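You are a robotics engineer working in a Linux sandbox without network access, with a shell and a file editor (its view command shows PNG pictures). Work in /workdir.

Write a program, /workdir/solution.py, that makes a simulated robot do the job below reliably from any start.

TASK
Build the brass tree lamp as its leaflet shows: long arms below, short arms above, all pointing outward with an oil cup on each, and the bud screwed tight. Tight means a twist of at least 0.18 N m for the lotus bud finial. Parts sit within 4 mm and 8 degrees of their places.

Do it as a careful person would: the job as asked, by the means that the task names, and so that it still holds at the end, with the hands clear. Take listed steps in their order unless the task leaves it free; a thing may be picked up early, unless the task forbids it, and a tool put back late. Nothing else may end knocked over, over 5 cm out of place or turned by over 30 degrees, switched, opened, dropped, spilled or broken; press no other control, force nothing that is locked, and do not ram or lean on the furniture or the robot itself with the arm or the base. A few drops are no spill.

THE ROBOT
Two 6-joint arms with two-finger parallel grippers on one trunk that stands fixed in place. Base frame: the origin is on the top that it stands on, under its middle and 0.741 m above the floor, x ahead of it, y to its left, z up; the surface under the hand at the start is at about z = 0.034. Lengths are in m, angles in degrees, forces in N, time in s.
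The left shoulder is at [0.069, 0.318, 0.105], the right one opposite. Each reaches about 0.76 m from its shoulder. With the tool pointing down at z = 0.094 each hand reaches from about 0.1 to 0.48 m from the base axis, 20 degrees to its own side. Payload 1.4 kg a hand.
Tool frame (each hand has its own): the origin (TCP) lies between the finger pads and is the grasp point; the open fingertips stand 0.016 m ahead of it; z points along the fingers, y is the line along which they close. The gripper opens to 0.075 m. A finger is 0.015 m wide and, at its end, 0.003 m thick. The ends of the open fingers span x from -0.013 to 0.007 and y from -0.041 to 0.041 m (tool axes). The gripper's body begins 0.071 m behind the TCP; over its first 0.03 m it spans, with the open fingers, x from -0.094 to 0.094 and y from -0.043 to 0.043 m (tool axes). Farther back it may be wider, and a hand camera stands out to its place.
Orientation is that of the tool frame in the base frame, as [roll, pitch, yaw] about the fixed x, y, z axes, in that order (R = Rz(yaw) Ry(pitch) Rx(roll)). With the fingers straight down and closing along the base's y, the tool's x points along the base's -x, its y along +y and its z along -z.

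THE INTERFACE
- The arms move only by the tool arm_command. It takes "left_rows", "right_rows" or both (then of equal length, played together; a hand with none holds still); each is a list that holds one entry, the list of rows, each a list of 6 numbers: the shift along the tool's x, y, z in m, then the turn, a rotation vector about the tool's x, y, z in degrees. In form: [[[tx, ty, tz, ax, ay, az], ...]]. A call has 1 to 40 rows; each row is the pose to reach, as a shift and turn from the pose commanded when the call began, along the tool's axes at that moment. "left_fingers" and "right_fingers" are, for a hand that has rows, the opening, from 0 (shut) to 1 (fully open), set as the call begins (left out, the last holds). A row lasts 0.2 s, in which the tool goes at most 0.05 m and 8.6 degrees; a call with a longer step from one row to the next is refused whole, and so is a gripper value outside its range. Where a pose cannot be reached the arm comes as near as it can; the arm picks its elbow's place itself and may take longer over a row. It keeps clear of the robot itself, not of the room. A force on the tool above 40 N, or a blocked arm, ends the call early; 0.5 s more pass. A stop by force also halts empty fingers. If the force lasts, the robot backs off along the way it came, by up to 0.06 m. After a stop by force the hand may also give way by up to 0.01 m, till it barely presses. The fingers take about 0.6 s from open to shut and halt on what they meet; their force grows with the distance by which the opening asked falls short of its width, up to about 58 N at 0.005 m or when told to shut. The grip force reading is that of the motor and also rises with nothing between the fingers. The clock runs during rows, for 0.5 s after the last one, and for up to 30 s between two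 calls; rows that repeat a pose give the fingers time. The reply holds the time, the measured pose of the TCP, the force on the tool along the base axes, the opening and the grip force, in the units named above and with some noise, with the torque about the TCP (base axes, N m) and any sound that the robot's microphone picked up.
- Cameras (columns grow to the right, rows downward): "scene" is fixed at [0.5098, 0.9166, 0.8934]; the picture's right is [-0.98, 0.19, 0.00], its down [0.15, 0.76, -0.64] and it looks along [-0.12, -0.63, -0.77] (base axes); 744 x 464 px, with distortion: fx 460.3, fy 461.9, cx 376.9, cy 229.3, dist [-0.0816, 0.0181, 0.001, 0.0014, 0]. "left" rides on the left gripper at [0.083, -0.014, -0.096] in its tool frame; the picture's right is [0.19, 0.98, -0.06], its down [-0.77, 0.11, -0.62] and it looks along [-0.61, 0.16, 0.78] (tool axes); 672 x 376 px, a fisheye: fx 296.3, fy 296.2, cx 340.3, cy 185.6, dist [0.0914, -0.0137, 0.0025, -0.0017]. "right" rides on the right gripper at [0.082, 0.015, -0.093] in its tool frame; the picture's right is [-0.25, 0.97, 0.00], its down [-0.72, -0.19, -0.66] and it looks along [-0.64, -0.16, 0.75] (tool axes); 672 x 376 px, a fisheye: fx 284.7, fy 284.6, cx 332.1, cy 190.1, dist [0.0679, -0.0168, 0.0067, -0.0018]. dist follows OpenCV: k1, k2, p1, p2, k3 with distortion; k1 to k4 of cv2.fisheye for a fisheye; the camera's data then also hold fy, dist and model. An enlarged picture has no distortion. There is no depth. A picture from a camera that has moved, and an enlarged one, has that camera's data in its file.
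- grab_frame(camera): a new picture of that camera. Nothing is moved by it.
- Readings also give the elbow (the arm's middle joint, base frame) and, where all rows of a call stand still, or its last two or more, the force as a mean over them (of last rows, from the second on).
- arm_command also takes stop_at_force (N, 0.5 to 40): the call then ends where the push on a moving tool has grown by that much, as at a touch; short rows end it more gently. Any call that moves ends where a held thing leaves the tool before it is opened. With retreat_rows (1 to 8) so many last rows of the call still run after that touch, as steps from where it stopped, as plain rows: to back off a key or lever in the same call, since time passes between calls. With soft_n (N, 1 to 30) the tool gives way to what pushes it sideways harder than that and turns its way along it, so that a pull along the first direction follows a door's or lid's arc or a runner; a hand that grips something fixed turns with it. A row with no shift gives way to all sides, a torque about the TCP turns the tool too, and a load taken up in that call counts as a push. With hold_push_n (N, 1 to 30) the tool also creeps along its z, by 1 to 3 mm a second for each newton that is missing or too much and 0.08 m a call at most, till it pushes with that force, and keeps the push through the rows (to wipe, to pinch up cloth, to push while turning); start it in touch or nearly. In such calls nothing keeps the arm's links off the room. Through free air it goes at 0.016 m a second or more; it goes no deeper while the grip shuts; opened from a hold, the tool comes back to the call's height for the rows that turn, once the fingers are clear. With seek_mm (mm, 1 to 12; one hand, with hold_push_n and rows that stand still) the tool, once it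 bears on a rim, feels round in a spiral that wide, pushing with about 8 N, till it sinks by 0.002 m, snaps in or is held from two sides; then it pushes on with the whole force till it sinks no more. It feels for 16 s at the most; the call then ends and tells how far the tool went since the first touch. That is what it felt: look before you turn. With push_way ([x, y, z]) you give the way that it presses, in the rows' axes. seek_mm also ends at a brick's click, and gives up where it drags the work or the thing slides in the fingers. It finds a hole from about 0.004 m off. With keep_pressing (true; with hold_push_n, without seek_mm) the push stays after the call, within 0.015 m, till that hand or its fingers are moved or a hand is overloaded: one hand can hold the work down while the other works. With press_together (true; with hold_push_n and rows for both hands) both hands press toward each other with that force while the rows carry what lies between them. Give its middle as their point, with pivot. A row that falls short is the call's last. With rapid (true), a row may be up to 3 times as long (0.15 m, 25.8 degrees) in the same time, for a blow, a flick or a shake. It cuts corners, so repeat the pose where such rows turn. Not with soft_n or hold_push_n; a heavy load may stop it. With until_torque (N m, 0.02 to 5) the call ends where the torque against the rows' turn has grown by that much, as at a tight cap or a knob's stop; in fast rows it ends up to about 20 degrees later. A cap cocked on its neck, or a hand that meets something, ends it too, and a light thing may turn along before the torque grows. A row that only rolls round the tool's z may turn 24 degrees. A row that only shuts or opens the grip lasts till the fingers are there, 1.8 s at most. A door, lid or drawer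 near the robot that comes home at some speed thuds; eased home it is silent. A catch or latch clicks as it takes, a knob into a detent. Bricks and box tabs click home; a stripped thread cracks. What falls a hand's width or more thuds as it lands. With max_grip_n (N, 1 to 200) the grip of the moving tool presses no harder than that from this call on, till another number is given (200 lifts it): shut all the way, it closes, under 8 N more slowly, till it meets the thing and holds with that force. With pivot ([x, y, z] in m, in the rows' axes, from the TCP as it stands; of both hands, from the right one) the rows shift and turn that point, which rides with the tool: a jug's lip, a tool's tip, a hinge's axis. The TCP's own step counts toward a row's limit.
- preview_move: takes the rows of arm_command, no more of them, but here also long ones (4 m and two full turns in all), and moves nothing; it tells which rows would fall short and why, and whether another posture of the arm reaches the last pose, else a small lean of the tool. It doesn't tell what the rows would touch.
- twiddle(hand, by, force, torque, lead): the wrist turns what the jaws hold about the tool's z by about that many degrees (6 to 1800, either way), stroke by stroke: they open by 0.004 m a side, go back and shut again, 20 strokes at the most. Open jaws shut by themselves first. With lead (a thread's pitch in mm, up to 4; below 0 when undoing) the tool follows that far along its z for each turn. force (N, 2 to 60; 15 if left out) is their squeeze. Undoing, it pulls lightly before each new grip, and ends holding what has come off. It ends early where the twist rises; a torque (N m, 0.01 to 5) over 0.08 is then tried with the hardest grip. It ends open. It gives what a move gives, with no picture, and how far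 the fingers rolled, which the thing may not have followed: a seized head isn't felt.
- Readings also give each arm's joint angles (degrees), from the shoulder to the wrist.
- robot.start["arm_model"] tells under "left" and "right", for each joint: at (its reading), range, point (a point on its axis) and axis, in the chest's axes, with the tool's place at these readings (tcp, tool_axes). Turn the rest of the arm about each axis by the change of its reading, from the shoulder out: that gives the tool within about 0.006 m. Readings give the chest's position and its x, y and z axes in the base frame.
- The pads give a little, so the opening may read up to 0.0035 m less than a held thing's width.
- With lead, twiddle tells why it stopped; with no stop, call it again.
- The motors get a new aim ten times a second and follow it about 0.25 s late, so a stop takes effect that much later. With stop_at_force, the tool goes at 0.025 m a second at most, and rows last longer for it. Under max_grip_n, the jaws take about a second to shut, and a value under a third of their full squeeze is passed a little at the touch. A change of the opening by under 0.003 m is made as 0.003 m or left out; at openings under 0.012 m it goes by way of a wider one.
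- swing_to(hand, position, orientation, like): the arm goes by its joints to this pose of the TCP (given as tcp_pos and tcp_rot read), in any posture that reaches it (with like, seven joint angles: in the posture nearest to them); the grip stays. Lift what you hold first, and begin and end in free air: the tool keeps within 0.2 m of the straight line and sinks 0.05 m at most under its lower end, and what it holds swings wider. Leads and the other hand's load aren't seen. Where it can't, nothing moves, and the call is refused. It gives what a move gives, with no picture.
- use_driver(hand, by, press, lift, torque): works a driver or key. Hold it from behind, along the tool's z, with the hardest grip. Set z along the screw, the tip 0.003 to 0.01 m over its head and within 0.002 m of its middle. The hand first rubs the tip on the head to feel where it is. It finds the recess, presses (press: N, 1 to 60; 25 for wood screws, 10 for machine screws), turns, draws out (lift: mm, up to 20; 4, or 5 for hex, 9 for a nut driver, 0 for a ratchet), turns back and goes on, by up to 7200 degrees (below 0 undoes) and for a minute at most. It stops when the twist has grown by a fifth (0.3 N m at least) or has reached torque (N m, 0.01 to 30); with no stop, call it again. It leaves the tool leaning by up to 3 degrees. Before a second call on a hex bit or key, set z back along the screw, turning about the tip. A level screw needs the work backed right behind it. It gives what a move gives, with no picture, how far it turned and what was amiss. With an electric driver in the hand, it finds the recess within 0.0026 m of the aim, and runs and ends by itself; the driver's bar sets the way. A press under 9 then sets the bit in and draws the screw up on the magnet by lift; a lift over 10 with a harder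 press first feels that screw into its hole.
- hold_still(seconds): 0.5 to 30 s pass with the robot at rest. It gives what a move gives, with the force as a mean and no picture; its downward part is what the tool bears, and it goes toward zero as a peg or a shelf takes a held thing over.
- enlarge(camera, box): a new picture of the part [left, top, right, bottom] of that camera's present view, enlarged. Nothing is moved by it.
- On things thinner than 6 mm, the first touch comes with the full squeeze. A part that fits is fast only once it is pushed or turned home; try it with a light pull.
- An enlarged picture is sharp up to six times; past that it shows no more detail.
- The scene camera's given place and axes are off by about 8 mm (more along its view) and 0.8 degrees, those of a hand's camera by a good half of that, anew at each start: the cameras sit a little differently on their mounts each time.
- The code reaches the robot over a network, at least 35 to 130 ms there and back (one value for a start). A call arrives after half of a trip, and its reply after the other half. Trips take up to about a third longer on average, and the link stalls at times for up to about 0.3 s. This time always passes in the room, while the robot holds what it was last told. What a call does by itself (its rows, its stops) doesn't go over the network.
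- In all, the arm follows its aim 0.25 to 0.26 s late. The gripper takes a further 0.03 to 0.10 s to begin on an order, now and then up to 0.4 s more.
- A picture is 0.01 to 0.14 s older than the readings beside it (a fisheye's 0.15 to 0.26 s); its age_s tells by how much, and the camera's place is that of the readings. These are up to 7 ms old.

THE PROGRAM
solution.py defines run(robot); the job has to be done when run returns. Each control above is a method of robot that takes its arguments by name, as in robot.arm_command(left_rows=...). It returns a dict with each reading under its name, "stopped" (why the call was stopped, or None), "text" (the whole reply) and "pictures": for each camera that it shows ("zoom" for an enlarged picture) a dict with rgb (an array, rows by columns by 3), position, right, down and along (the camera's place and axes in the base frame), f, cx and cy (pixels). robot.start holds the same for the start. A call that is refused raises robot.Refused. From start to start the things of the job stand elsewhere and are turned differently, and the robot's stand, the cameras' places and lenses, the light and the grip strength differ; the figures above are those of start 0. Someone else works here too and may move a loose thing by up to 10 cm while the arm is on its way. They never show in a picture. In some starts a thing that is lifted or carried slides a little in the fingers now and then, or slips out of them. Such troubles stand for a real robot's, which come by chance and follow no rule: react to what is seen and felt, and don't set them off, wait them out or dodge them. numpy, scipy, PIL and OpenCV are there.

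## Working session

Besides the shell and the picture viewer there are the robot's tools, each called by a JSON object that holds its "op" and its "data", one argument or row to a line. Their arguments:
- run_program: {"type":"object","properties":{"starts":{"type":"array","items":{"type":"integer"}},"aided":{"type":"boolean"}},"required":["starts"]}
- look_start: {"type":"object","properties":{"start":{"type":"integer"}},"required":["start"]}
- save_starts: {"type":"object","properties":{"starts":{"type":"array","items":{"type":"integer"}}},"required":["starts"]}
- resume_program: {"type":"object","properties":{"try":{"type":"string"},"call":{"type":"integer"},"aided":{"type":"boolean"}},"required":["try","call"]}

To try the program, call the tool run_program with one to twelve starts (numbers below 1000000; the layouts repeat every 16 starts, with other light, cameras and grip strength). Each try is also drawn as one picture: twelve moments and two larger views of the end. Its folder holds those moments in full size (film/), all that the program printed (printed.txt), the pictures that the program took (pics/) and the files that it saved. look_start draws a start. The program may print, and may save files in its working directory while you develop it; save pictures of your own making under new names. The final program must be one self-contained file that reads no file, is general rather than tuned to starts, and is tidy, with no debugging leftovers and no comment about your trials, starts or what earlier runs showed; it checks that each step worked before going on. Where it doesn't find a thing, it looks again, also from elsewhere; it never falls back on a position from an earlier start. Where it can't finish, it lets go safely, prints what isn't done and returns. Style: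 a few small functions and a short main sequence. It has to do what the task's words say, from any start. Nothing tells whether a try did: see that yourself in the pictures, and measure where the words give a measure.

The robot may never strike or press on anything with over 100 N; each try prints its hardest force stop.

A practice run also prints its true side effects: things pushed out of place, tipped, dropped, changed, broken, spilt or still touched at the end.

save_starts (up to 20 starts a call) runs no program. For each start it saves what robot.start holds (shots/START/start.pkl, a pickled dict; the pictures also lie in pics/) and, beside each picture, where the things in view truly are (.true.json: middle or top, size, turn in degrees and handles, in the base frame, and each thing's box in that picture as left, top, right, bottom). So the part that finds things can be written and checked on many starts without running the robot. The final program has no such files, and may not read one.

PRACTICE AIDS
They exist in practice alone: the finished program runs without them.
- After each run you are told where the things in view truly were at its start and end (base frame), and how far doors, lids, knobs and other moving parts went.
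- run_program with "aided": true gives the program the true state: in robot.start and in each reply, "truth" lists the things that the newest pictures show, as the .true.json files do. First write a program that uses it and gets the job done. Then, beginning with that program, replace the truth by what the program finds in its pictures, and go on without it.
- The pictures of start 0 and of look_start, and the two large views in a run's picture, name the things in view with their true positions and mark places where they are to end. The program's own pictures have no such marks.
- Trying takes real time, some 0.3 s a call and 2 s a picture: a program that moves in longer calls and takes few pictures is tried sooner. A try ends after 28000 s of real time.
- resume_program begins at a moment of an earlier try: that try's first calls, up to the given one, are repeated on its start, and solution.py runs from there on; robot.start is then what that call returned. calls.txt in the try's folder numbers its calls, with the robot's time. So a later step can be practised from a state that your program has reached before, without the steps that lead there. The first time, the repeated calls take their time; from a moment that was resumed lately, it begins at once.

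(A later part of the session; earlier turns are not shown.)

```bash
cd /workdir && cat src/10_geometry.py src/20_arm.py
```

```text
"""Builds the brass tree lamp. Lengths are in metres and angles in degrees, unless noted."""
from collections import namedtuple
from copy import copy
from functools import cache, cached_property
from itertools import combinations, product

import cv2
import numpy as np
from numpy.linalg import inv, norm
from scipy import ndimage, sparse
from scipy.interpolate import CubicSpline
from scipy.linalg import block_diag
from scipy.sparse.csgraph import dijkstra
from scipy.spatial import ConvexHull, cKDTree
from scipy.spatial.distance import cdist
from scipy.spatial.transform import Rotation

X, Y, Z = np.eye(3)
MM = 0.001
RNG = np.random.default_rng(0)


class Setback(Exception):
    """A step did not work out; it may be tried again from a fresh look."""


# ---------------------------------------------------------------- poses (4 x 4, any batch shape)

def screw(v):
    """The pose made of the shift v[:3] and the rotation vector v[3:]."""
    v = np.asarray(v, float)
    T = shift(v[..., :3])
    R = Rotation.from_rotvec(v[..., 3:].reshape(-1, 3), degrees=True).as_matrix()
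    T[..., :3, :3] = R.reshape(v.shape[:-1] + (3, 3))
    return T


def unscrew(T):
    v = Rotation.from_matrix(T[..., :3, :3].reshape(-1, 3, 3)).as_rotvec(degrees=True)
    return np.concatenate([T[..., :3, 3], v.reshape(T.shape[:-2] + (3,))], -1)


def shift(p):
    T = np.tile(np.eye(4), np.shape(p)[:-1] + (1, 1))
    T[..., :3, 3] = p
    return T


def turn(axis, angle):
    a = np.radians(angle)[..., None, None]
    K = np.zeros((4, 4))
    K[:3, :3] = np.cross(np.eye(3), axis)
    return np.eye(4) + np.sin(a) * K + (1 - np.cos(a)) * (K @ K)


def apply(T, points):
    return points @ np.swapaxes(T[..., :3, :3], -1, -2) + T[..., None, :3, 3]


def unit(v):
    return v / (norm(v, axis=-1, keepdims=True) + 1e-12)


def between(A, B, count):
    """Poses along the straight line from A (left out) to B."""
    return A @ screw(np.outer(np.arange(1, count + 1) / count, unscrew(inv(A) @ B)))


def grid(*axes):
    return np.stack(np.meshgrid(*axes, indexing="ij"), -1)


def thin(points, step):
    """One of the points for each cube of that size."""
    return points[np.unique(np.round(points / step) @ [1, 1e4, 1e8], return_index=True)[1]]
# ---------------------------------------------------------------- the arms

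LINKS = [((0, 0, 0.105), Z), ((0.02, 0, 0), Y), ((0, 0, 0.264), Y),
         ((0.245, 0, 0.06), Y), ((0.074, 0, 0), Z), ((0, 0, 0), X)]
FLANGE = shift([0.1663, 0, -0.044]) @ turn(Y, 90)
LIMITS = np.array([[-145, -88, -71, -88, -88, -118], [145, 118, 85, 88, 88, 118]])
MASSES = [(1, 1.47, (0, 0, 0.132)), (2, 0.98, (0.12, 0, 0.054)), (3, 0.47, (0.06, 0, 0.055)),
          (4, 0.4, (0.035, 0, 0)), (6, 0.7, (-0.04, 0, -0.1))]
WIDEST, FINGERTIP = 0.075, 0.016
FRICTION = np.array([0.2, 0.55, -0.7, 0.55, 0.55, 0.55])

# How an arm may differ from its readings: a rigid move, joint zeros, flex per N m, camera bracket.
ERROR_MEAN = np.r_[np.zeros(12), 0, 0.05, 0.055, 0.33, 0.57, 0, np.zeros(6)]
ERROR_SPREAD = np.r_[[15 * MM] * 3, 1.5, 1.5, 0.7, 0.7, 1, 1, 3, 3, 3, 1e-3, 0.02, 0.02, 0.05, 0.1, 1e-3,
                     4 * MM, 4 * MM, 8 * MM, [0.45] * 3]


def link_frames(stand, q):
    """The frames of the six links and of the tool."""
    frames = [stand]
    for i, (offset, axis) in enumerate(LINKS):
        frames.append(frames[-1] @ shift(offset) @ turn(axis, q[..., i]))
    return frames[1:] + [frames[-1] @ FLANGE]


def joint_angles(stand, T):
    """Inverse kinematics. A pose beyond reach gives an elbow angle outside LIMITS."""
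    T = inv(stand) @ T @ inv(FLANGE)
    heading = np.degrees(np.arctan2(T[..., 1, 3], T[..., 0, 3]))
    T = turn(Z, -heading) @ T
    pitch = np.arctan2(-T[..., 2, 0], T[..., 0, 0])
    out = T[..., 0, 3] - 0.02 - 0.074 * np.cos(pitch)
    up = T[..., 2, 3] - 0.105 + 0.074 * np.sin(pitch)
    upper, fore = 0.264, np.hypot(0.245, 0.06)
    bend = np.arccos(np.clip((out**2 + up**2 - upper**2 - fore**2) / (2 * upper * fore), -1, 1))
    shoulder = np.arctan2(out, up) - np.arctan2(fore * np.sin(bend), upper + fore * np.cos(bend))
    elbow = bend - np.arctan2(0.245, 0.06)
    W = turn(Y, -np.degrees(pitch)) @ T
    rest = [shoulder, elbow, pitch - shoulder - elbow,
            np.arctan2(W[..., 1, 0], W[..., 0, 0]), np.arctan2(W[..., 2, 1], W[..., 2, 2])]
    return np.stack([heading, *np.degrees(rest)], -1)


def gravity_torques(frames):
    torques = np.zeros(frames[0].shape[:-2] + (6,))
    for link, mass, centre in MASSES:
        for i, (_, axis) in enumerate(LINKS[:link + 1]):
            lever = (frames[link] @ [*centre, 1] - frames[i][..., 3])[..., :3]
            moment = np.cross(lever, -9.81 * mass * Z)
            torques[..., i] += (moment * (frames[i][..., :3, :3] @ axis)).sum(-1)
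    return torques


def balls(start, end, radius, spacing=1.2):
    """A row of balls (x, y, z, radius), given in mm."""
    count = int(np.ceil(norm(np.subtract(end, start)) / (spacing * radius))) + 1
    return np.c_[np.linspace(start, end, count), np.full(count, radius)] * MM


def moved(T, spheres):
    centres = apply(T, spheres[..., :3])
    return np.concatenate([centres, np.broadcast_to(spheres[..., 3:], centres.shape[:-1] + (1,))], -1)


def finger_balls():
    rows, z = [], 14.3
    while z > -72:
        radius = np.interp(z, [-66, -12, 14.3], [14, 3.6, 1.7])
        heel = np.interp(z, [-66, -43, 16], [-94, -55, -5])
        rows.append(balls((5.5 - radius, radius, z), (heel + radius, radius, z), radius, 1.6))
        z -= 1.7 * radius
    return np.vstack(rows)


FINGER = finger_balls()
PALM = np.vstack([balls((-78, y, -88), (-8, y, -88), 20) for y in (-28, 0, 28)]
                 + [balls((-44, 0, -120), (-44, 0, -175), 36)])
LIMBS = {1: balls((0, 0, 70), (0, 0, 264), 47), 2: balls((55, 0, 55), (245, 0, 60), 41),
         3: balls((74, 0, 62), (74, 0, 62), 42)}
POLE = np.vstack([balls((0, 0, 10), (0, 0, 60), 66), balls((0, 0, 50), (-200, 0, 600), 58)])


class Hand:
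    """One arm with its gripper and camera. Poses and joint angles are the true ones, as far as
    the errors of its readings are known."""

    def __init__(self, robot, name):
        self.robot, self.name, self.reply = robot, name, robot.start
        self.stand = shift([0.06, 0.3 if name == "left" else -0.3, 0])
        self.lens = robot.start["pictures"][name]
        self.bracket = inv(self.reading) @ camera_pose(self.lens)
        self.set_errors(ERROR_MEAN)
        self.forget_aim()
        self.opening = self.read("opening")
        self.mate = self.load = self.grip = None
        back = (self.bracket @ [0, 0, -0.014, 1])[:3] / MM
        self.palm = np.vstack([PALM, balls(back, back, 21), balls(back, (-15, 0, -135), 11)])
        self.base = moved(self.stand, np.vstack(
            [balls((0, 0, 30), (0, 0, 105), 66)]
            + [balls((x, -95, -6), (x, 95, -6), 18) for x in (-26, 0, 26)]))

    def set_errors(self, errors):
        self.errors = errors
        self.mount = self.bracket @ screw(errors[18:])

    def read(self, name):
        return np.array(self.reply[f"{self.name}_{name}"])

    @property
    def reading(self):
        T = shift(self.read("tcp_pos"))
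        T[:3, :3] = Rotation.from_euler("xyz", self.read("tcp_rot"), degrees=True).as_matrix()
        return T

    @property
    def pose(self):
        return self.true_pose(self.reading)

    @property
    def q(self):
        return self.joints(self.pose)

    def tool(self, q):
        return link_frames(self.stand, np.asarray(q, float))[-1]

    def joints(self, T):
        return joint_angles(self.stand, T)

    def bend(self, q):
        """How far the joints truly are from these readings. The rigid part fades at full stretch."""
        frames = link_frames(np.eye(4), q)
        axes = np.stack([T[..., :3, :3] @ axis for T, (_, axis) in zip(frames, LINKS)], -1)
        origins = np.stack([T[..., :3, 3] for T in frames[:6]], -1)
        moves = np.concatenate([np.radians(np.cross(origins, axes, axis=-2)), axes], -2)
        rigid = inv(moves + 1e-9 * np.eye(6)) @ self.errors[:6]
        rigid /= np.abs(rigid / 8.6).max(-1, keepdims=True).clip(1)
        return rigid + self.errors[6:12] + self.errors[12:18] * gravity_torques(frames)

    def unbent(self, q, rounds=5):
        read = q
        for _ in range(rounds):
            read = (q - self.bend(read)).clip(LIMITS[0] - 4)
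        return read

    def true_pose(self, reading):
        q = self.joints(reading)
        return self.tool(q + self.bend(q))

    def slack(self, q):
        """Degrees left to the nearest joint limit, or to the wrist standing over the shoulder."""
        a, b, c = np.moveaxis(np.radians(np.cumsum(q[..., 1:4], -1)), -1, 0)
        wrist = 0.02 + 0.264 * np.sin(a) + 0.245 * np.cos(b) + 0.06 * np.sin(b) + 0.074 * np.cos(c)
        left = np.minimum(np.minimum(q - LIMITS[0], LIMITS[1] - q).min(-1), (wrist - 0.05) * 200)
        read = self.unbent(q[left > 0], 1)
        left[left > 0] = np.minimum(left[left > 0], np.minimum(read - LIMITS[0], LIMITS[1] - read).min(-1))
        return left

    def gripper(self, opening):
        """The balls that cover fingers, palm and camera, in the tool frame."""
        finger = FINGER + [0, opening / 2, 0, 0]
        return np.vstack([finger, finger * [1, -1, 1, 1], self.palm])

    def carried(self):
        """The balls that cover what it holds, in the tool frame."""
        return self.load and moved(inv(self.grip), self.load.shape.balls)

    def body(self, q, opening, load=None):
        """The balls that cover the gripper, a load and the arm."""
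        frames = link_frames(self.stand, q)
        front = self.gripper(opening) if load is None else np.vstack([self.gripper(opening), load])
        return np.concatenate([moved(frames[-1], front)]
                              + [moved(frames[i], limb) for i, limb in LIMBS.items()], -2)

    def bulk(self, q=None):
        """What the other arm has to keep out of: only fingers and load may be approached closely."""
        body = self.body(self.q if q is None else q, self.opening, self.carried())
        body[..., 3] += 0.02 * (body[..., 3] > 0.015)
        return body.reshape(-1, 4)

    def play(self, poses, **options):
        """Run through the poses, one a row."""
        aims = self.tool(self.unbent(self.joints(np.array(poses))) + self.trim)
        self.goal = poses[-1]
        for i in range(0, len(aims), 20):
            self.command(aims[i:i + 20], **options)

    def command(self, aims, **options):
        rows = unscrew(inv(self.aim) @ aims)
        self.reply = self.robot.arm_command(**{f"{self.name}_rows": [rows.tolist()]}, **options)
        self.mate.reply, self.aim = self.reply, aims[-1]
        if stopped := self.reply["stopped"] or "out of reach" in self.reply["text"]:
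            self.forget_aim()
        if thing := self.load:
            thing.pose = self.pose @ inv(self.grip)
            if self.read("opening") < 0.4 * self.opening:
                self.load, thing.lost = None, True
                raise Setback(f"the {thing.kind} slipped from the fingers")
        if stopped:
            raise Setback(f"the {self.name} arm was stopped: {self.reply['stopped'] or 'out of reach'}")

    def forget_aim(self):
        self.goal, self.aim, self.trim, self.aim_known = self.pose, self.reading, np.zeros(6), False

    def anchor(self):
        """Rows count from the last aim, which a stop leaves unknown: set it anew, in free air."""
        if not self.aim_known:
            self.forget_aim()
            self.reply = self.robot.swing_to(
                hand=self.name, position=self.read("tcp_pos").tolist(),
                orientation=self.read("tcp_rot").tolist(), like=self.read("joint angles").tolist())
            self.aim_known = True

    def sweep(self, goal):
        """Turn all joints evenly to the goal, in rows as long as they may be, and ease in."""
        q = np.linspace(self.joints(self.goal), goal, 200)
        steps = unscrew(inv(self.tool(q[:-1])) @ self.tool(q[1:]))
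        effort = np.maximum(norm(steps[:, :3], axis=1) / 0.046, norm(steps[:, 3:], axis=1) / 8)
        total = np.r_[0, np.cumsum(np.maximum(effort, np.abs(q[1] - q[0]).max() / 14))]
        marks = np.linspace(0, total[-1], int(total[-1]) + 2)[1:]
        marks = np.r_[marks[:-1], total[-1] - marks[0] * np.array([0.3, 0, 0])]
        self.play(self.tool(np.stack([np.interp(marks, total, a) for a in q.T], -1)))

    def follow(self, route):
        self.anchor()
        for goal in route:
            self.sweep(goal)

    def glide(self, *goals, tremble=True):
        """Go straight from goal to goal, and shake off the joints' friction with a fading tremble."""
        poses = [self.goal]
        for goal in goals:
            move = unscrew(inv(poses[-1]) @ goal)
            poses += [*between(poses[-1], goal, int(max(norm(move[:3]) / 0.01, norm(move[3:]) / 5)) + 1)]
        swings = np.linspace(1, 0, 8) * (-1)**np.arange(8) if tremble else [0]
        self.play([*poses[1:], *self.tool(self.joints(poses[-1]) + np.outer(swings, FRICTION))])

    def settle(self, goal):
        """Glide to a goal in free air, and make up for the sag under the load."""
        for gain in (0.9, 0.6, 0.4, 0.3):
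            self.glide(goal)
            if not 0.8 * MM < norm((self.pose - goal)[:3, 3]) < 0.01:
                break
            self.trim = self.trim + gain * (self.joints(goal) - self.q)

    def relax(self):
        """Stop pushing."""
        self.trim = np.zeros(6)
        self.play([self.pose])

    def set_fingers(self, opening, **options):
        self.command(np.array([self.aim]), **{f"{self.name}_fingers": min(opening / WIDEST, 1)},
                     **options)
        self.opening = float(self.read("opening"))

    def enlarge(self, box):
        return self.robot.enlarge(camera=self.name, box=[int(v) for v in box])["pictures"]["zoom"]

    def look(self, points):
        """A picture enlarged round the points."""
        height, width = self.lens["rgb"].shape[:2]
        rays = unit(apply(inv(self.pose @ self.mount), points))
        angle = np.arccos(rays[:, 2:])
        pixels = (unit(rays[:, :2]) * angle * (1 + self.lens["dist"][0] * angle**2)
                  * self.lens["f"] + [self.lens["cx"], self.lens["cy"]])
        half = np.clip(np.ptp(pixels, axis=0).max() / 2 + 18, 45, 150)
        centre = np.clip((pixels.min(0) + pixels.max(0)) / 2, half, [width - half, height - half])
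        return View(self, self.enlarge([*centre - half, *centre + half]))

    def look_round(self):
        """All that the camera sees beyond the fingers, pieced together from enlarged pictures."""
        wide = dict(rgb=np.zeros((600, 1400, 3), np.uint8), f=480, cx=700, cy=460)
        for left in (50, 382, 216):
            tile = self.enlarge([left, 0, left + 240, 240])
            k = wide["f"] / tile["f"]
            M = np.array([[k, 0, wide["cx"] - k * tile["cx"]], [0, k, wide["cy"] - k * tile["cy"]]])
            cv2.warpAffine(tile["rgb"], M, (1400, 600), wide["rgb"], borderMode=cv2.BORDER_TRANSPARENT)
        return View(self, {**tile, **wide})
```

```bash
cd /workdir && cat src/30_view.py src/40_calibrate.py src/50_shapes.py
```

```text
# ---------------------------------------------------------------- pictures

OTHER, TABLE, WARM, BRASS = range(4)


def camera_pose(picture):
    T = shift(picture["position"])
    axes = np.c_[picture["right"], picture["down"], picture["along"]]
    T[:3, :3] = Rotation.from_matrix(axes).as_matrix()
    return T


class View:
    """A picture without distortion, with the true pose of its camera."""

    def __init__(self, hand, picture):
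        self.hand, self.rgb = hand, picture["rgb"]
        self.f, self.centre = picture["f"], np.array([picture["cx"], picture["cy"]])
        self.pose = camera_pose(picture)
        if hand:
            self.reading, self.opening = self.pose @ inv(hand.bracket), hand.opening
            self.pose = hand.true_pose(self.reading) @ hand.mount
            self.other_arm = hand.mate.body(hand.mate.q, hand.mate.opening)

    @property
    def eye(self):
        return self.pose[:3, 3]

    @property
    def tool(self):
        return self.pose @ inv(self.hand.mount)

    def project(self, points):
        p = (points - self.eye) @ self.pose[:3, :3]
        return p[..., :2] / np.maximum(p[..., 2:], MM) * self.f + self.centre

    def plan_view(self, image, origin, step, size):
        """The image laid on a level grid: [i, j] shows the point origin + step * (i, j, 0)."""
        K = np.array([[self.f, 0, self.centre[0]], [0, self.f, self.centre[1]], [0, 0, 1]])
        H = K @ inv(self.pose)[:3] @ np.c_[[0, step, 0, 0], [step, 0, 0, 0], [*origin, 1]]
        flags = cv2.WARP_INVERSE_MAP | cv2.INTER_LINEAR
        flat = cv2.warpPerspective(image, H, (int(size[1]), int(size[0])), flags=flags)
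        flat[np.add.outer(H[2, 1] * np.arange(size[0]), H[2, 0] * np.arange(size[1])) < -H[2, 2]] = 0
        return flat

    @cached_property
    def fingers(self):
        """The pixels that the camera's own gripper covers."""
        mask = np.zeros(self.rgb.shape[:2], np.uint8)
        spheres = moved(self.tool, self.hand.gripper(self.opening)[:2 * len(FINGER)])
        rim = unit(grid(*[[-1, 0, 1]] * 3).reshape(-1, 3))
        for finger in np.split(spheres, 2):
            for a in np.arange(0, len(finger), 8):
                some = finger[a:a + 20]
                pixels = self.project(some[:, None, :3] + (some[:, None, 3:] + MM) * rim)
                cv2.fillConvexPoly(mask, cv2.convexHull(pixels.reshape(-1, 2).astype(np.int32)), 1)
        return mask > 0

    def tint(self):
        """Redness + i * yellowness of each pixel, as logarithms of colour ratios."""
        log = np.log(cv2.GaussianBlur(self.rgb.astype(np.float32), (0, 0), 1) + 6)
        return log @ np.array([1, 1j - 1, -1j], np.complex64)

    @cached_property
    def colours(self):
        """Each pixel's class: OTHER, TABLE, WARM (wood, or brass in shade or glare) or BRASS."""
        tint = self.tint() - self.hand.grey
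        turned = tint / self.hand.table_hue
        warm = (turned.imag > 0.13) & (tint.real > -0.02)
        table = (np.abs(turned.imag) < 0.1) & (turned.real > 0.07)
        return np.select([warm & (tint.imag > 0.52), warm, table], [BRASS, WARM, TABLE]).astype(np.uint8)

    def pixel(self, image, pixels):
        """The image's values at the pixels; beyond its border, those of the border."""
        x, y = np.moveaxis(np.clip(pixels + 0.5, 0, np.array(self.rgb.shape[1::-1]) - 1).astype(int), -1, 0)
        return image[y, x]

    @cached_property
    def filled(self):
        return cv2.erode(np.uint8(self.rgb.any(2)), np.ones((9, 9)), borderValue=0) > 0

    def shows(self, points):
        """Whether each point is in the picture, with no part of the robot in front of it."""
        spheres = moved(self.tool, self.hand.gripper(self.opening)[:2 * len(FINGER) + len(PALM)])
        hidden = behind(np.vstack([spheres, self.other_arm]), points, self.eye)
        return self.pixel(self.filled, self.project(points)) & ~hidden

    @cached_property
    def edges(self):
        """The picture's edge points, to a fraction of a pixel, and twice their normals' angles."""
        image = 60 * np.log(cv2.GaussianBlur(self.rgb.astype(np.float32), (0, 0), 1.1) + 20)
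        image -= 0.65 * image.mean(2, keepdims=True)
        square = ((cv2.Scharr(image, -1, 1, 0) + 1j * cv2.Scharr(image, -1, 0, 1))**2).sum(2)
        strength = np.sqrt(np.abs(square))
        y, x = np.nonzero(strength > 3.2 * np.median(strength[::5, ::5]) + 5)
        top, way = strength[y, x], np.sqrt(square[y, x]) / strength[y, x]
        before, after = (ndimage.map_coordinates(strength, [y + k * way.imag, x + k * way.real], order=1)
                         for k in (-1, 1))
        peak = (top > before) & (top >= after)
        spots = (x + 1j * y + way * (before - after) / (before + after - 2 * top - 1e-6) / 2)[peak]
        return np.c_[spots.real, spots.imag], np.angle(square[y, x][peak])

    @cached_property
    def edge_tree(self):
        spots, angles = self.edges
        return cKDTree(np.c_[spots, 6 * np.cos(angles), 6 * np.sin(angles)])

    def nearest_edges(self, pixels, normals):
        """How far along each normal a like edge lies, and whether there is one."""
        spots, angles = self.edges
        own = 2 * np.arctan2(normals[:, 1], normals[:, 0])
        i = self.edge_tree.query(np.c_[pixels, 6 * np.cos(own), 6 * np.sin(own)])[1]
        miss = ((spots[i] - pixels) * normals).sum(1)
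        return miss, (norm(spots[i] - pixels, axis=1) < np.abs(miss) + 2) & (np.cos(angles[i] - own) > 0.7)

    @cached_property
    def distance_maps(self):
        spots, angles = self.edges
        x, y = np.clip(spots + 0.5, 0, np.array(self.rgb.shape[1::-1]) - 1).astype(int).T
        maps = np.ones((8, *self.rgb.shape[:2]), np.uint8)
        for k, image in enumerate(maps):
            alike = np.cos(angles - k * np.pi / 4) > 0.75
            image[y[alike], x[alike]] = 0
            image[:] = np.minimum(2 * cv2.distanceTransform(image, cv2.DIST_L2, 3), 255)
        inside, outside = (cv2.distanceTransform(m.astype(np.uint8), cv2.DIST_L2, 3)
                           for m in (self.colours >= WARM, self.colours < WARM))
        return maps, np.clip(outside - inside, -100, 100).astype(np.int8)

    def distances(self, pixels, normals):
        """Pixels to the nearest edge with about that normal, and to the brass (below 0 on it)."""
        maps, brass = self.distance_maps
        k = np.round(np.arctan2(normals[:, 1], normals[:, 0]) * 8 / np.pi).astype(int) % 8
        x, y = np.moveaxis(np.clip(pixels + 0.5, 0, np.array(self.rgb.shape[1::-1]) - 1).astype(int), -1, 0)
        return maps[k, y, x] / 2, brass[y, x]


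def learn_colours(hand, views):
    """How this camera shows grey, from its fingers, and the table, the commonest reddish hue."""
    inner = cv2.erode((views[0].fingers & views[0].filled).astype(np.uint8), np.ones((35, 35))) > 0
    greys, tints = zip(*[(tint[inner], tint[::9, ::9]) for tint in map(View.tint, views)])
    hand.grey = np.median(np.real(greys)) + 1j * np.median(np.imag(greys))
    tints = np.array(tints) - hand.grey
    counts, hues = np.histogram(np.angle(tints[(np.abs(tints) > 0.12) & (tints.imag < 0.25)]), 40, (-0.9, 0.75))
    hand.table_hue = np.exp(1j * hues[ndimage.gaussian_filter1d(counts, 1.5).argmax()] + 0.02j)
# ---------------------------------------------------------------- calibration on the table's grain

def grain(view, height):
    """The table's grain in plan view, 1 mm a pixel: image, its corner and clean patch centres."""
    reach = int(1.5 * view.eye[2] / MM)
    corner = (view.eye[:2] / MM - reach).astype(int) // 30 * 30
    light = cv2.GaussianBlur(np.log(view.rgb.mean(2, dtype=np.float32) + 8), (0, 0), 0.7)
    mask = cv2.erode(cv2.medianBlur(np.uint8((view.colours == TABLE) & ~view.fingers), 5), np.ones((7, 7)))
    flat = view.plan_view(np.dstack([light * mask, mask]), [*corner * MM, height], MM, [2 * reach] * 2)
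    fine, coarse = (cv2.GaussianBlur(flat, (0, 0), s) + 1e-6 for s in (0.8, 4))
    image = np.clip(fine[..., 0] / fine[..., 1] - coarse[..., 0] / coarse[..., 1], -0.06, 0.06)
    clean = np.argwhere(cv2.blur(flat[..., 1], (41, 41))[::30, ::30] > 0.8) * 30
    clean = clean[norm(clean - reach, axis=1) < reach - 75] + corner
    return image * (flat[..., 1] > 0.99), corner, set(map(tuple, clean))


def patch_offset(a, b, spot, search):
    """How far the patch of grain a at the spot lies shifted in grain b, in mm, or None."""
    def cut(image, corner, half):
        i, j = spot - corner
        return image[i - half:i + half + 1, j - half:j + half + 1]

    match = cv2.matchTemplate(cut(*b[:2], 20 + search), cut(*a[:2], 20), cv2.TM_CCORR_NORMED)
    i, j = np.unravel_index(match.argmax(), match.shape)
    if match[i, j] < 0.45 or not 0 < min(i, j) <= max(i, j) < 2 * search:
        return None
    before, after = match[[i - 1, i], [j, j - 1]], match[[i + 1, i], [j, j + 1]]
    return np.array([i, j]) - search + (before - after) / (before + after - 2 * match[i, j]) / 2


def tie_points(views, height, search, count):
    """Pairs of views, and the rays in which each of the two sees the same spot of the table."""
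    grains = [grain(view, height) for view in views]
    pairs, rays = [], []
    for i, j in combinations(range(len(views)), 2):
        for spot in RNG.permutation(sorted(grains[i][2] & grains[j][2]))[:count]:
            offset = patch_offset(grains[i], grains[j], spot, search)
            if offset is not None:
                pairs.append((i, j))
                rays.append([([*p * MM, height] - views[k].eye) @ views[k].pose[:3, :3]
                             for k, p in ((i, spot), (j, spot + offset))])
    if len(pairs) < 10 * len(views):
        raise Setback("the hand cameras show too little of the table")
    return np.array(pairs), np.array(rays)


def tie_equations(poses, height, pairs, rays, size, slack):
    """Weighted misses of the tie points, and their slopes by camera poses and table height."""
    R, eye = poses[pairs, :3, :3], poses[pairs, :3, 3]
    ray = (R @ rays[..., None])[..., 0]
    slant = ray / ray[..., 2:]
    lever = slant * (height - eye[..., 2:])
    miss = -np.diff(eye + lever, axis=1)[:, 0, :2]
    usual = max(2 * np.median(norm(miss, axis=1)), 0.2 * MM, slack)
    weight = 0.5 / usual / np.sqrt(1 + (norm(miss, axis=1, keepdims=True) / usual)**4)
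    flatten = (np.eye(3) - slant[..., None] * Z)[..., :2, :]
    swing = np.radians(np.cross(lever[..., None, :], np.eye(3)))
    slopes = np.concatenate([flatten @ R, flatten @ swing @ R], -1)
    slopes = np.concatenate([slopes[:, 0], -slopes[:, 1], (slant[:, 0] - slant[:, 1])[:, :2, None]], -1)
    columns = np.c_[(6 * pairs[..., None] + np.arange(6)).reshape(-1, 12), np.full(len(pairs), size - 1)]
    J = sparse.csr_matrix(((slopes * weight[..., None]).ravel(), columns.repeat(2, 0).ravel(),
                           13 * np.arange(miss.size + 1)), shape=(miss.size, size))
    return J, (miss * weight).ravel()


def arm_equations(hand, views, first, size):
    """The same for the hand's cameras against its readings, and for its errors, which leave the
    fingertips some millimetres off in the middle of its reach."""
    mine = [i for i, view in enumerate(views) if view.hand is hand]
    readings = np.array([views[i].reading for i in mine])
    poses = np.array([views[i].pose for i in mine])
    weight = np.tile([1 / (0.5 * MM)] * 3 + [1 / 0.1] * 3, len(mine))
    usual = hand.stand @ shift(grid([0.2, 0.4], [-0.15, 0.15], [0.1]).reshape(-1, 3)) @ turn(Y, 180)

    def miss(errors):
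        hand.set_errors(errors)
        off = unscrew(inv(hand.true_pose(readings) @ hand.mount) @ poses).ravel()
        tips = (hand.true_pose(usual) - usual)[:, :3, 3].ravel()
        return np.r_[off * weight, tips / (4 * MM), (errors - ERROR_MEAN) / ERROR_SPREAD]

    errors, steps = hand.errors, ERROR_SPREAD / 100
    nudged = np.array([miss(errors + step) for step in np.diag(steps)])
    r = miss(errors)
    J = np.zeros((len(r), size))
    J[:, first:first + len(errors)] = (nudged - r).T / steps
    J[np.arange(len(weight)), (6 * np.array(mine)[:, None] + np.arange(6)).ravel()] = weight
    return sparse.csr_matrix(J), r


def calibrate(hands, views):
    """Find the errors of both arms and the poses of the views. Gives the table's height."""
    height, count = 0.0, len(ERROR_MEAN)
    firsts = 6 * len(views) + count * np.arange(len(hands))
    size = firsts[-1] + count + 1
    for search, patches in ((50, 8), (12, 10), (4, 25)):
        pairs, rays = tie_points(views, height, search, patches)
        for slack in 0.5 * search * MM * 0.6**np.arange(12):
            parts = [tie_equations(np.array([v.pose for v in views]), height, pairs, rays, size, slack)]
            parts += [arm_equations(hand, views, first, size) for hand, first in zip(hands, firsts)]
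            step = -np.linalg.solve(sum(J.T @ J for J, _ in parts).toarray(),
                                    sum(J.T @ r for J, r in parts))
            height += step[-1]
            for i, view in enumerate(views):
                view.pose = view.pose @ screw(step[6 * i:6 * i + 6])
            for hand, first in zip(hands, firsts):
                hand.set_errors(hand.errors + step[first:first + count])
    return height
# ---------------------------------------------------------------- shapes, as rings of points in mm

def loft(outline, profile):
    """The outline, scaled and raised as each (scale, height) of the profile says."""
    return np.array([np.c_[np.multiply(outline, k), np.full(len(outline), z)] for k, z in profile])


def polygon(count, first=0):
    return turn(Z, first + np.arange(count) * 360 / count)[:, :2, 0]


ROUND, SQUARE = polygon(28), polygon(4, 45) / np.sqrt(2)


def slab(length, width, height, rounding):
    corners = [c * [length - 2 * rounding, width - 2 * rounding] + rounding * polygon(16, 90 * i)[:5]
               for i, c in enumerate(SQUARE)]
    return loft(np.vstack(corners), [(1, 0), (1, height)])


def bends(*way):
    return CubicSpline(np.linspace(0, 1, len(way)), [(x, 0, z) for x, z in way])


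LONG_ARM = bends((0.5, 6), (5.9, 14.9), (13.9, 18.2), (30.3, 18), (46, 11.1), (59.3, 7.5), (75.6, 8.8),
                 (83.6, 14.1), (88, 23))
SHORT_ARM = bends((0.5, 6), (5.1, 13), (11, 18), (19.2, 18.4), (25.8, 13.8), (33.9, 8), (44.5, 8.2),
                  (50.5, 12.3), (54, 23))


def refine(rows, step):
    """More rows between the given ones, so that no point moves more than a step between two."""
    return np.concatenate([np.linspace(a, b, int(norm(b - a, axis=-1).max() / step) + 2)
                           for a, b in zip(rows, rows[1:])])


def faces(rings):
    """Outward normals of a loft's sides, and the normals of its rings."""
    after = np.roll(rings, -1, 1)
    sides = unit(np.cross(after[1:] - rings[:-1], rings[1:] - after[:-1]))
    lids = unit(np.cross(rings, after).sum(1))
    return sides, lids * np.sign(lids[0] @ (rings[1] - rings[0]).mean(0))


class Shape:
    """A body made of lofts. `drawn` lofts only add edges; `filling` ones only add volume."""

    def __init__(self, lofts, drawn=(), filling=()):
        self.size, self.solids, edges, skin = 1, [], [], []
        for rings in (MM * rings for rings in [*lofts, *drawn]):
            sides, lids = faces(rings)
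            capped = np.concatenate([0 * sides[:1] - lids[0], sides, 0 * sides[:1] + lids[-1]])
            edges += [np.stack([rings, np.roll(rings, -1, 1), capped[:-1], capped[1:]], 2),
                      np.stack([rings[:-1], rings[1:], np.roll(sides, 1, 1), sides], 2)]
        self.edges = np.concatenate([e.reshape(-1, 4, 3) for e in edges])
        for rings in (MM * rings for rings in [*lofts, *filling]):
            (sides, lids), centres = faces(rings), rings.mean(1, keepdims=True)
            normals = np.concatenate([sides, -lids[:-1, None], lids[1:, None]], 1)
            anchors = np.concatenate([rings[:-1], centres[:-1], centres[1:]], 1)
            self.solids.append((normals, (normals * anchors).sum(-1)))
            closed = refine(np.concatenate([0 * rings[:1] + centres[0], rings,
                                            0 * rings[:1] + centres[-1]]), 1.5 * MM).swapaxes(0, 1)
            skin.append(refine(np.concatenate([closed, closed[:1]]), 1.5 * MM).reshape(-1, 3))
        self.skin = thin(np.vstack(skin), 1.5 * MM)
        self.cloud = thin(self.skin, 2 * MM if np.ptp(self.skin) < 0.15 else 3 * MM)
        middle = (self.skin.min(0) + self.skin.max(0)) / 2
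        self.bounds = np.r_[middle, norm(self.skin - middle, axis=1).max()]
        self.balls = np.insert(thin(self.skin, 9 * MM), 3, 2 * MM, axis=1)

    def sized(self, factor):
        shape = copy(self)
        for name in ("size", "skin", "cloud", "bounds", "balls"):
            setattr(shape, name, getattr(self, name) * factor)
        shape.edges = self.edges * np.array([factor, factor, 1, 1])[:, None]
        shape.solids = [(normals, offsets * factor) for normals, offsets in self.solids]
        return shape

    def hides(self, points, eye):
        """Whether the body lies between each point and the eye."""
        hidden = np.zeros(len(points), bool)
        for normals, offsets in self.solids:
            depth, rate = offsets[..., None] - 0.2 * MM - normals @ points.T, normals @ (eye - points).T
            way = depth / (rate + 1e-15)
            enter, leave = np.where(rate < 0, way, 0).max(1), np.where(rate < 0, 1, way).min(1)
            hidden |= (enter < leave).any(0)
        return hidden

    def outline(self, eye, step):
        """Points a step apart on the edges that show to an eye, the ways square to those edges
        and to the line of sight, and which of the points lie on the silhouette."""
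        a, b, left, right = self.edges.swapaxes(0, 1)
        seen = [(normal * (eye - a)).sum(1) > 0 for normal in (left, right)]
        rim = seen[0] != seen[1]
        lengths = norm(b - a, axis=1) * (rim | seen[0] & ((left * right).sum(1) < 0.8))
        marks = np.arange(step / 2, lengths.sum() - step / 4, step)
        i = np.searchsorted(np.cumsum(lengths), marks)
        points = b[i] + (a - b)[i] * ((np.cumsum(lengths)[i] - marks) / lengths[i])[:, None]
        return points, unit((b - a)[i]), rim[i]


def cross_shape(length, hub, bore, socket):
    height, half, tip = 22, 8.2, length / 2
    lobe = np.vstack([[(hub / 2, -half)], [tip - 2, 2 - half] + 2 * polygon(16, -90)[:5]])
    lobe = np.vstack([lobe, lobe[::-1] * [1, -1], [(hub / 2, hub / 2)]])
    quarters = turn(Z, [0, 90, 180, 270])[:, :2, :2]
    holes = [bore * SQUARE] + [8.5 * SQUARE + socket * R[:, 0] for R in quarters]
    outlines = [np.vstack([lobe @ R.T for R in quarters])] + [hole[::-1] for hole in holes]
    return Shape([], [loft(outline, [(1, 0), (1, height)]) for outline in outlines],
                 [slab(length, 2 * half, height, 2), slab(2 * half, length, height, 2),
                  loft(SQUARE, [(hub, 0), (hub, height)])])


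def arm_shape(curve):
    tube = [curve(t) + 4.2 * polygon(16) @ [Y, np.cross(unit(curve(t, 1)), Y)] for t in np.linspace(0, 1, 25)]
    pin = loft(ROUND, [(4, 20), (10.5, 25), (10.5, 28), (3.5, 28), (3.5, 34.4), (1, 40)])
    return Shape([loft(SQUARE, [(5, -21), (8, -19.5), (8, 0), (10, 0), (10, 9)]), np.array(tube),
                  pin + curve(1) * X])


def make_shapes():
    return {
        "foot": Shape([
            loft(polygon(64), [(75.5, -0.5), (75.5, 6.7), (66.1, 11.6), (48.4, 20.8), (20, 30.7)]),
            loft(ROUND, [(20, 31), (13, 39), (21, 48), (19, 51.3), (12, 57), (16, 63), (16, 66)]),
            loft(SQUARE, [(12, 66), (12, 142.9), (8, 145.0)]),
            loft(polygon(4) / np.sqrt(2), [(8, 144), (8, 167.7), (5.7, 168.9)]),
            loft(ROUND, [(2.9, 168), (2.9, 182.3), (2, 184)])]),
        "large cross": cross_shape(54.5, 21.8, 12.8, 19),
        "small cross": cross_shape(50, 17.0, 8.8, 16.8),
        "long arm": arm_shape(LONG_ARM),
        "short arm": arm_shape(SHORT_ARM),
        "cup": Shape([loft(ROUND, [(11.5, 0), (11.5, 2), (8, 6), (8, 12), (15, 16), (19.5, 22),
                                   (20.0, 28.9), (21.3, 31)])],
                     [loft(ROUND[::-1], [(18, 24), (18.5, 31)])]),
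        "spacer": Shape([loft(ROUND, [(12.7, 0), (11.4, 6), (11.4, 21), (17, 28.5), (17, 30.5),
                                      (11.4, 38), (11.4, 53), (12.7, 59)])],
                        [loft(ROUND[::-1], [(8.5, 0), (8.5, 59)])]),
        "bud": Shape([loft(ROUND, [(10.0, 0), (10.0, 15.0), (7.8, 16.5), (7.4, 24.0), (10.4, 28.5),
                                   (15.0, 36.3), (15.4, 45.5), (11.6, 55.5), (5.2, 65.2), (1.0, 74.3)])],
                     [loft(ROUND[::-1], [(3, 0), (3, 10)])]),
        "large block": Shape([slab(180, 124, 24.0, 0.5)]),
        "small block": Shape([slab(180, 90, 24.0, 0.5)]),
    }
```

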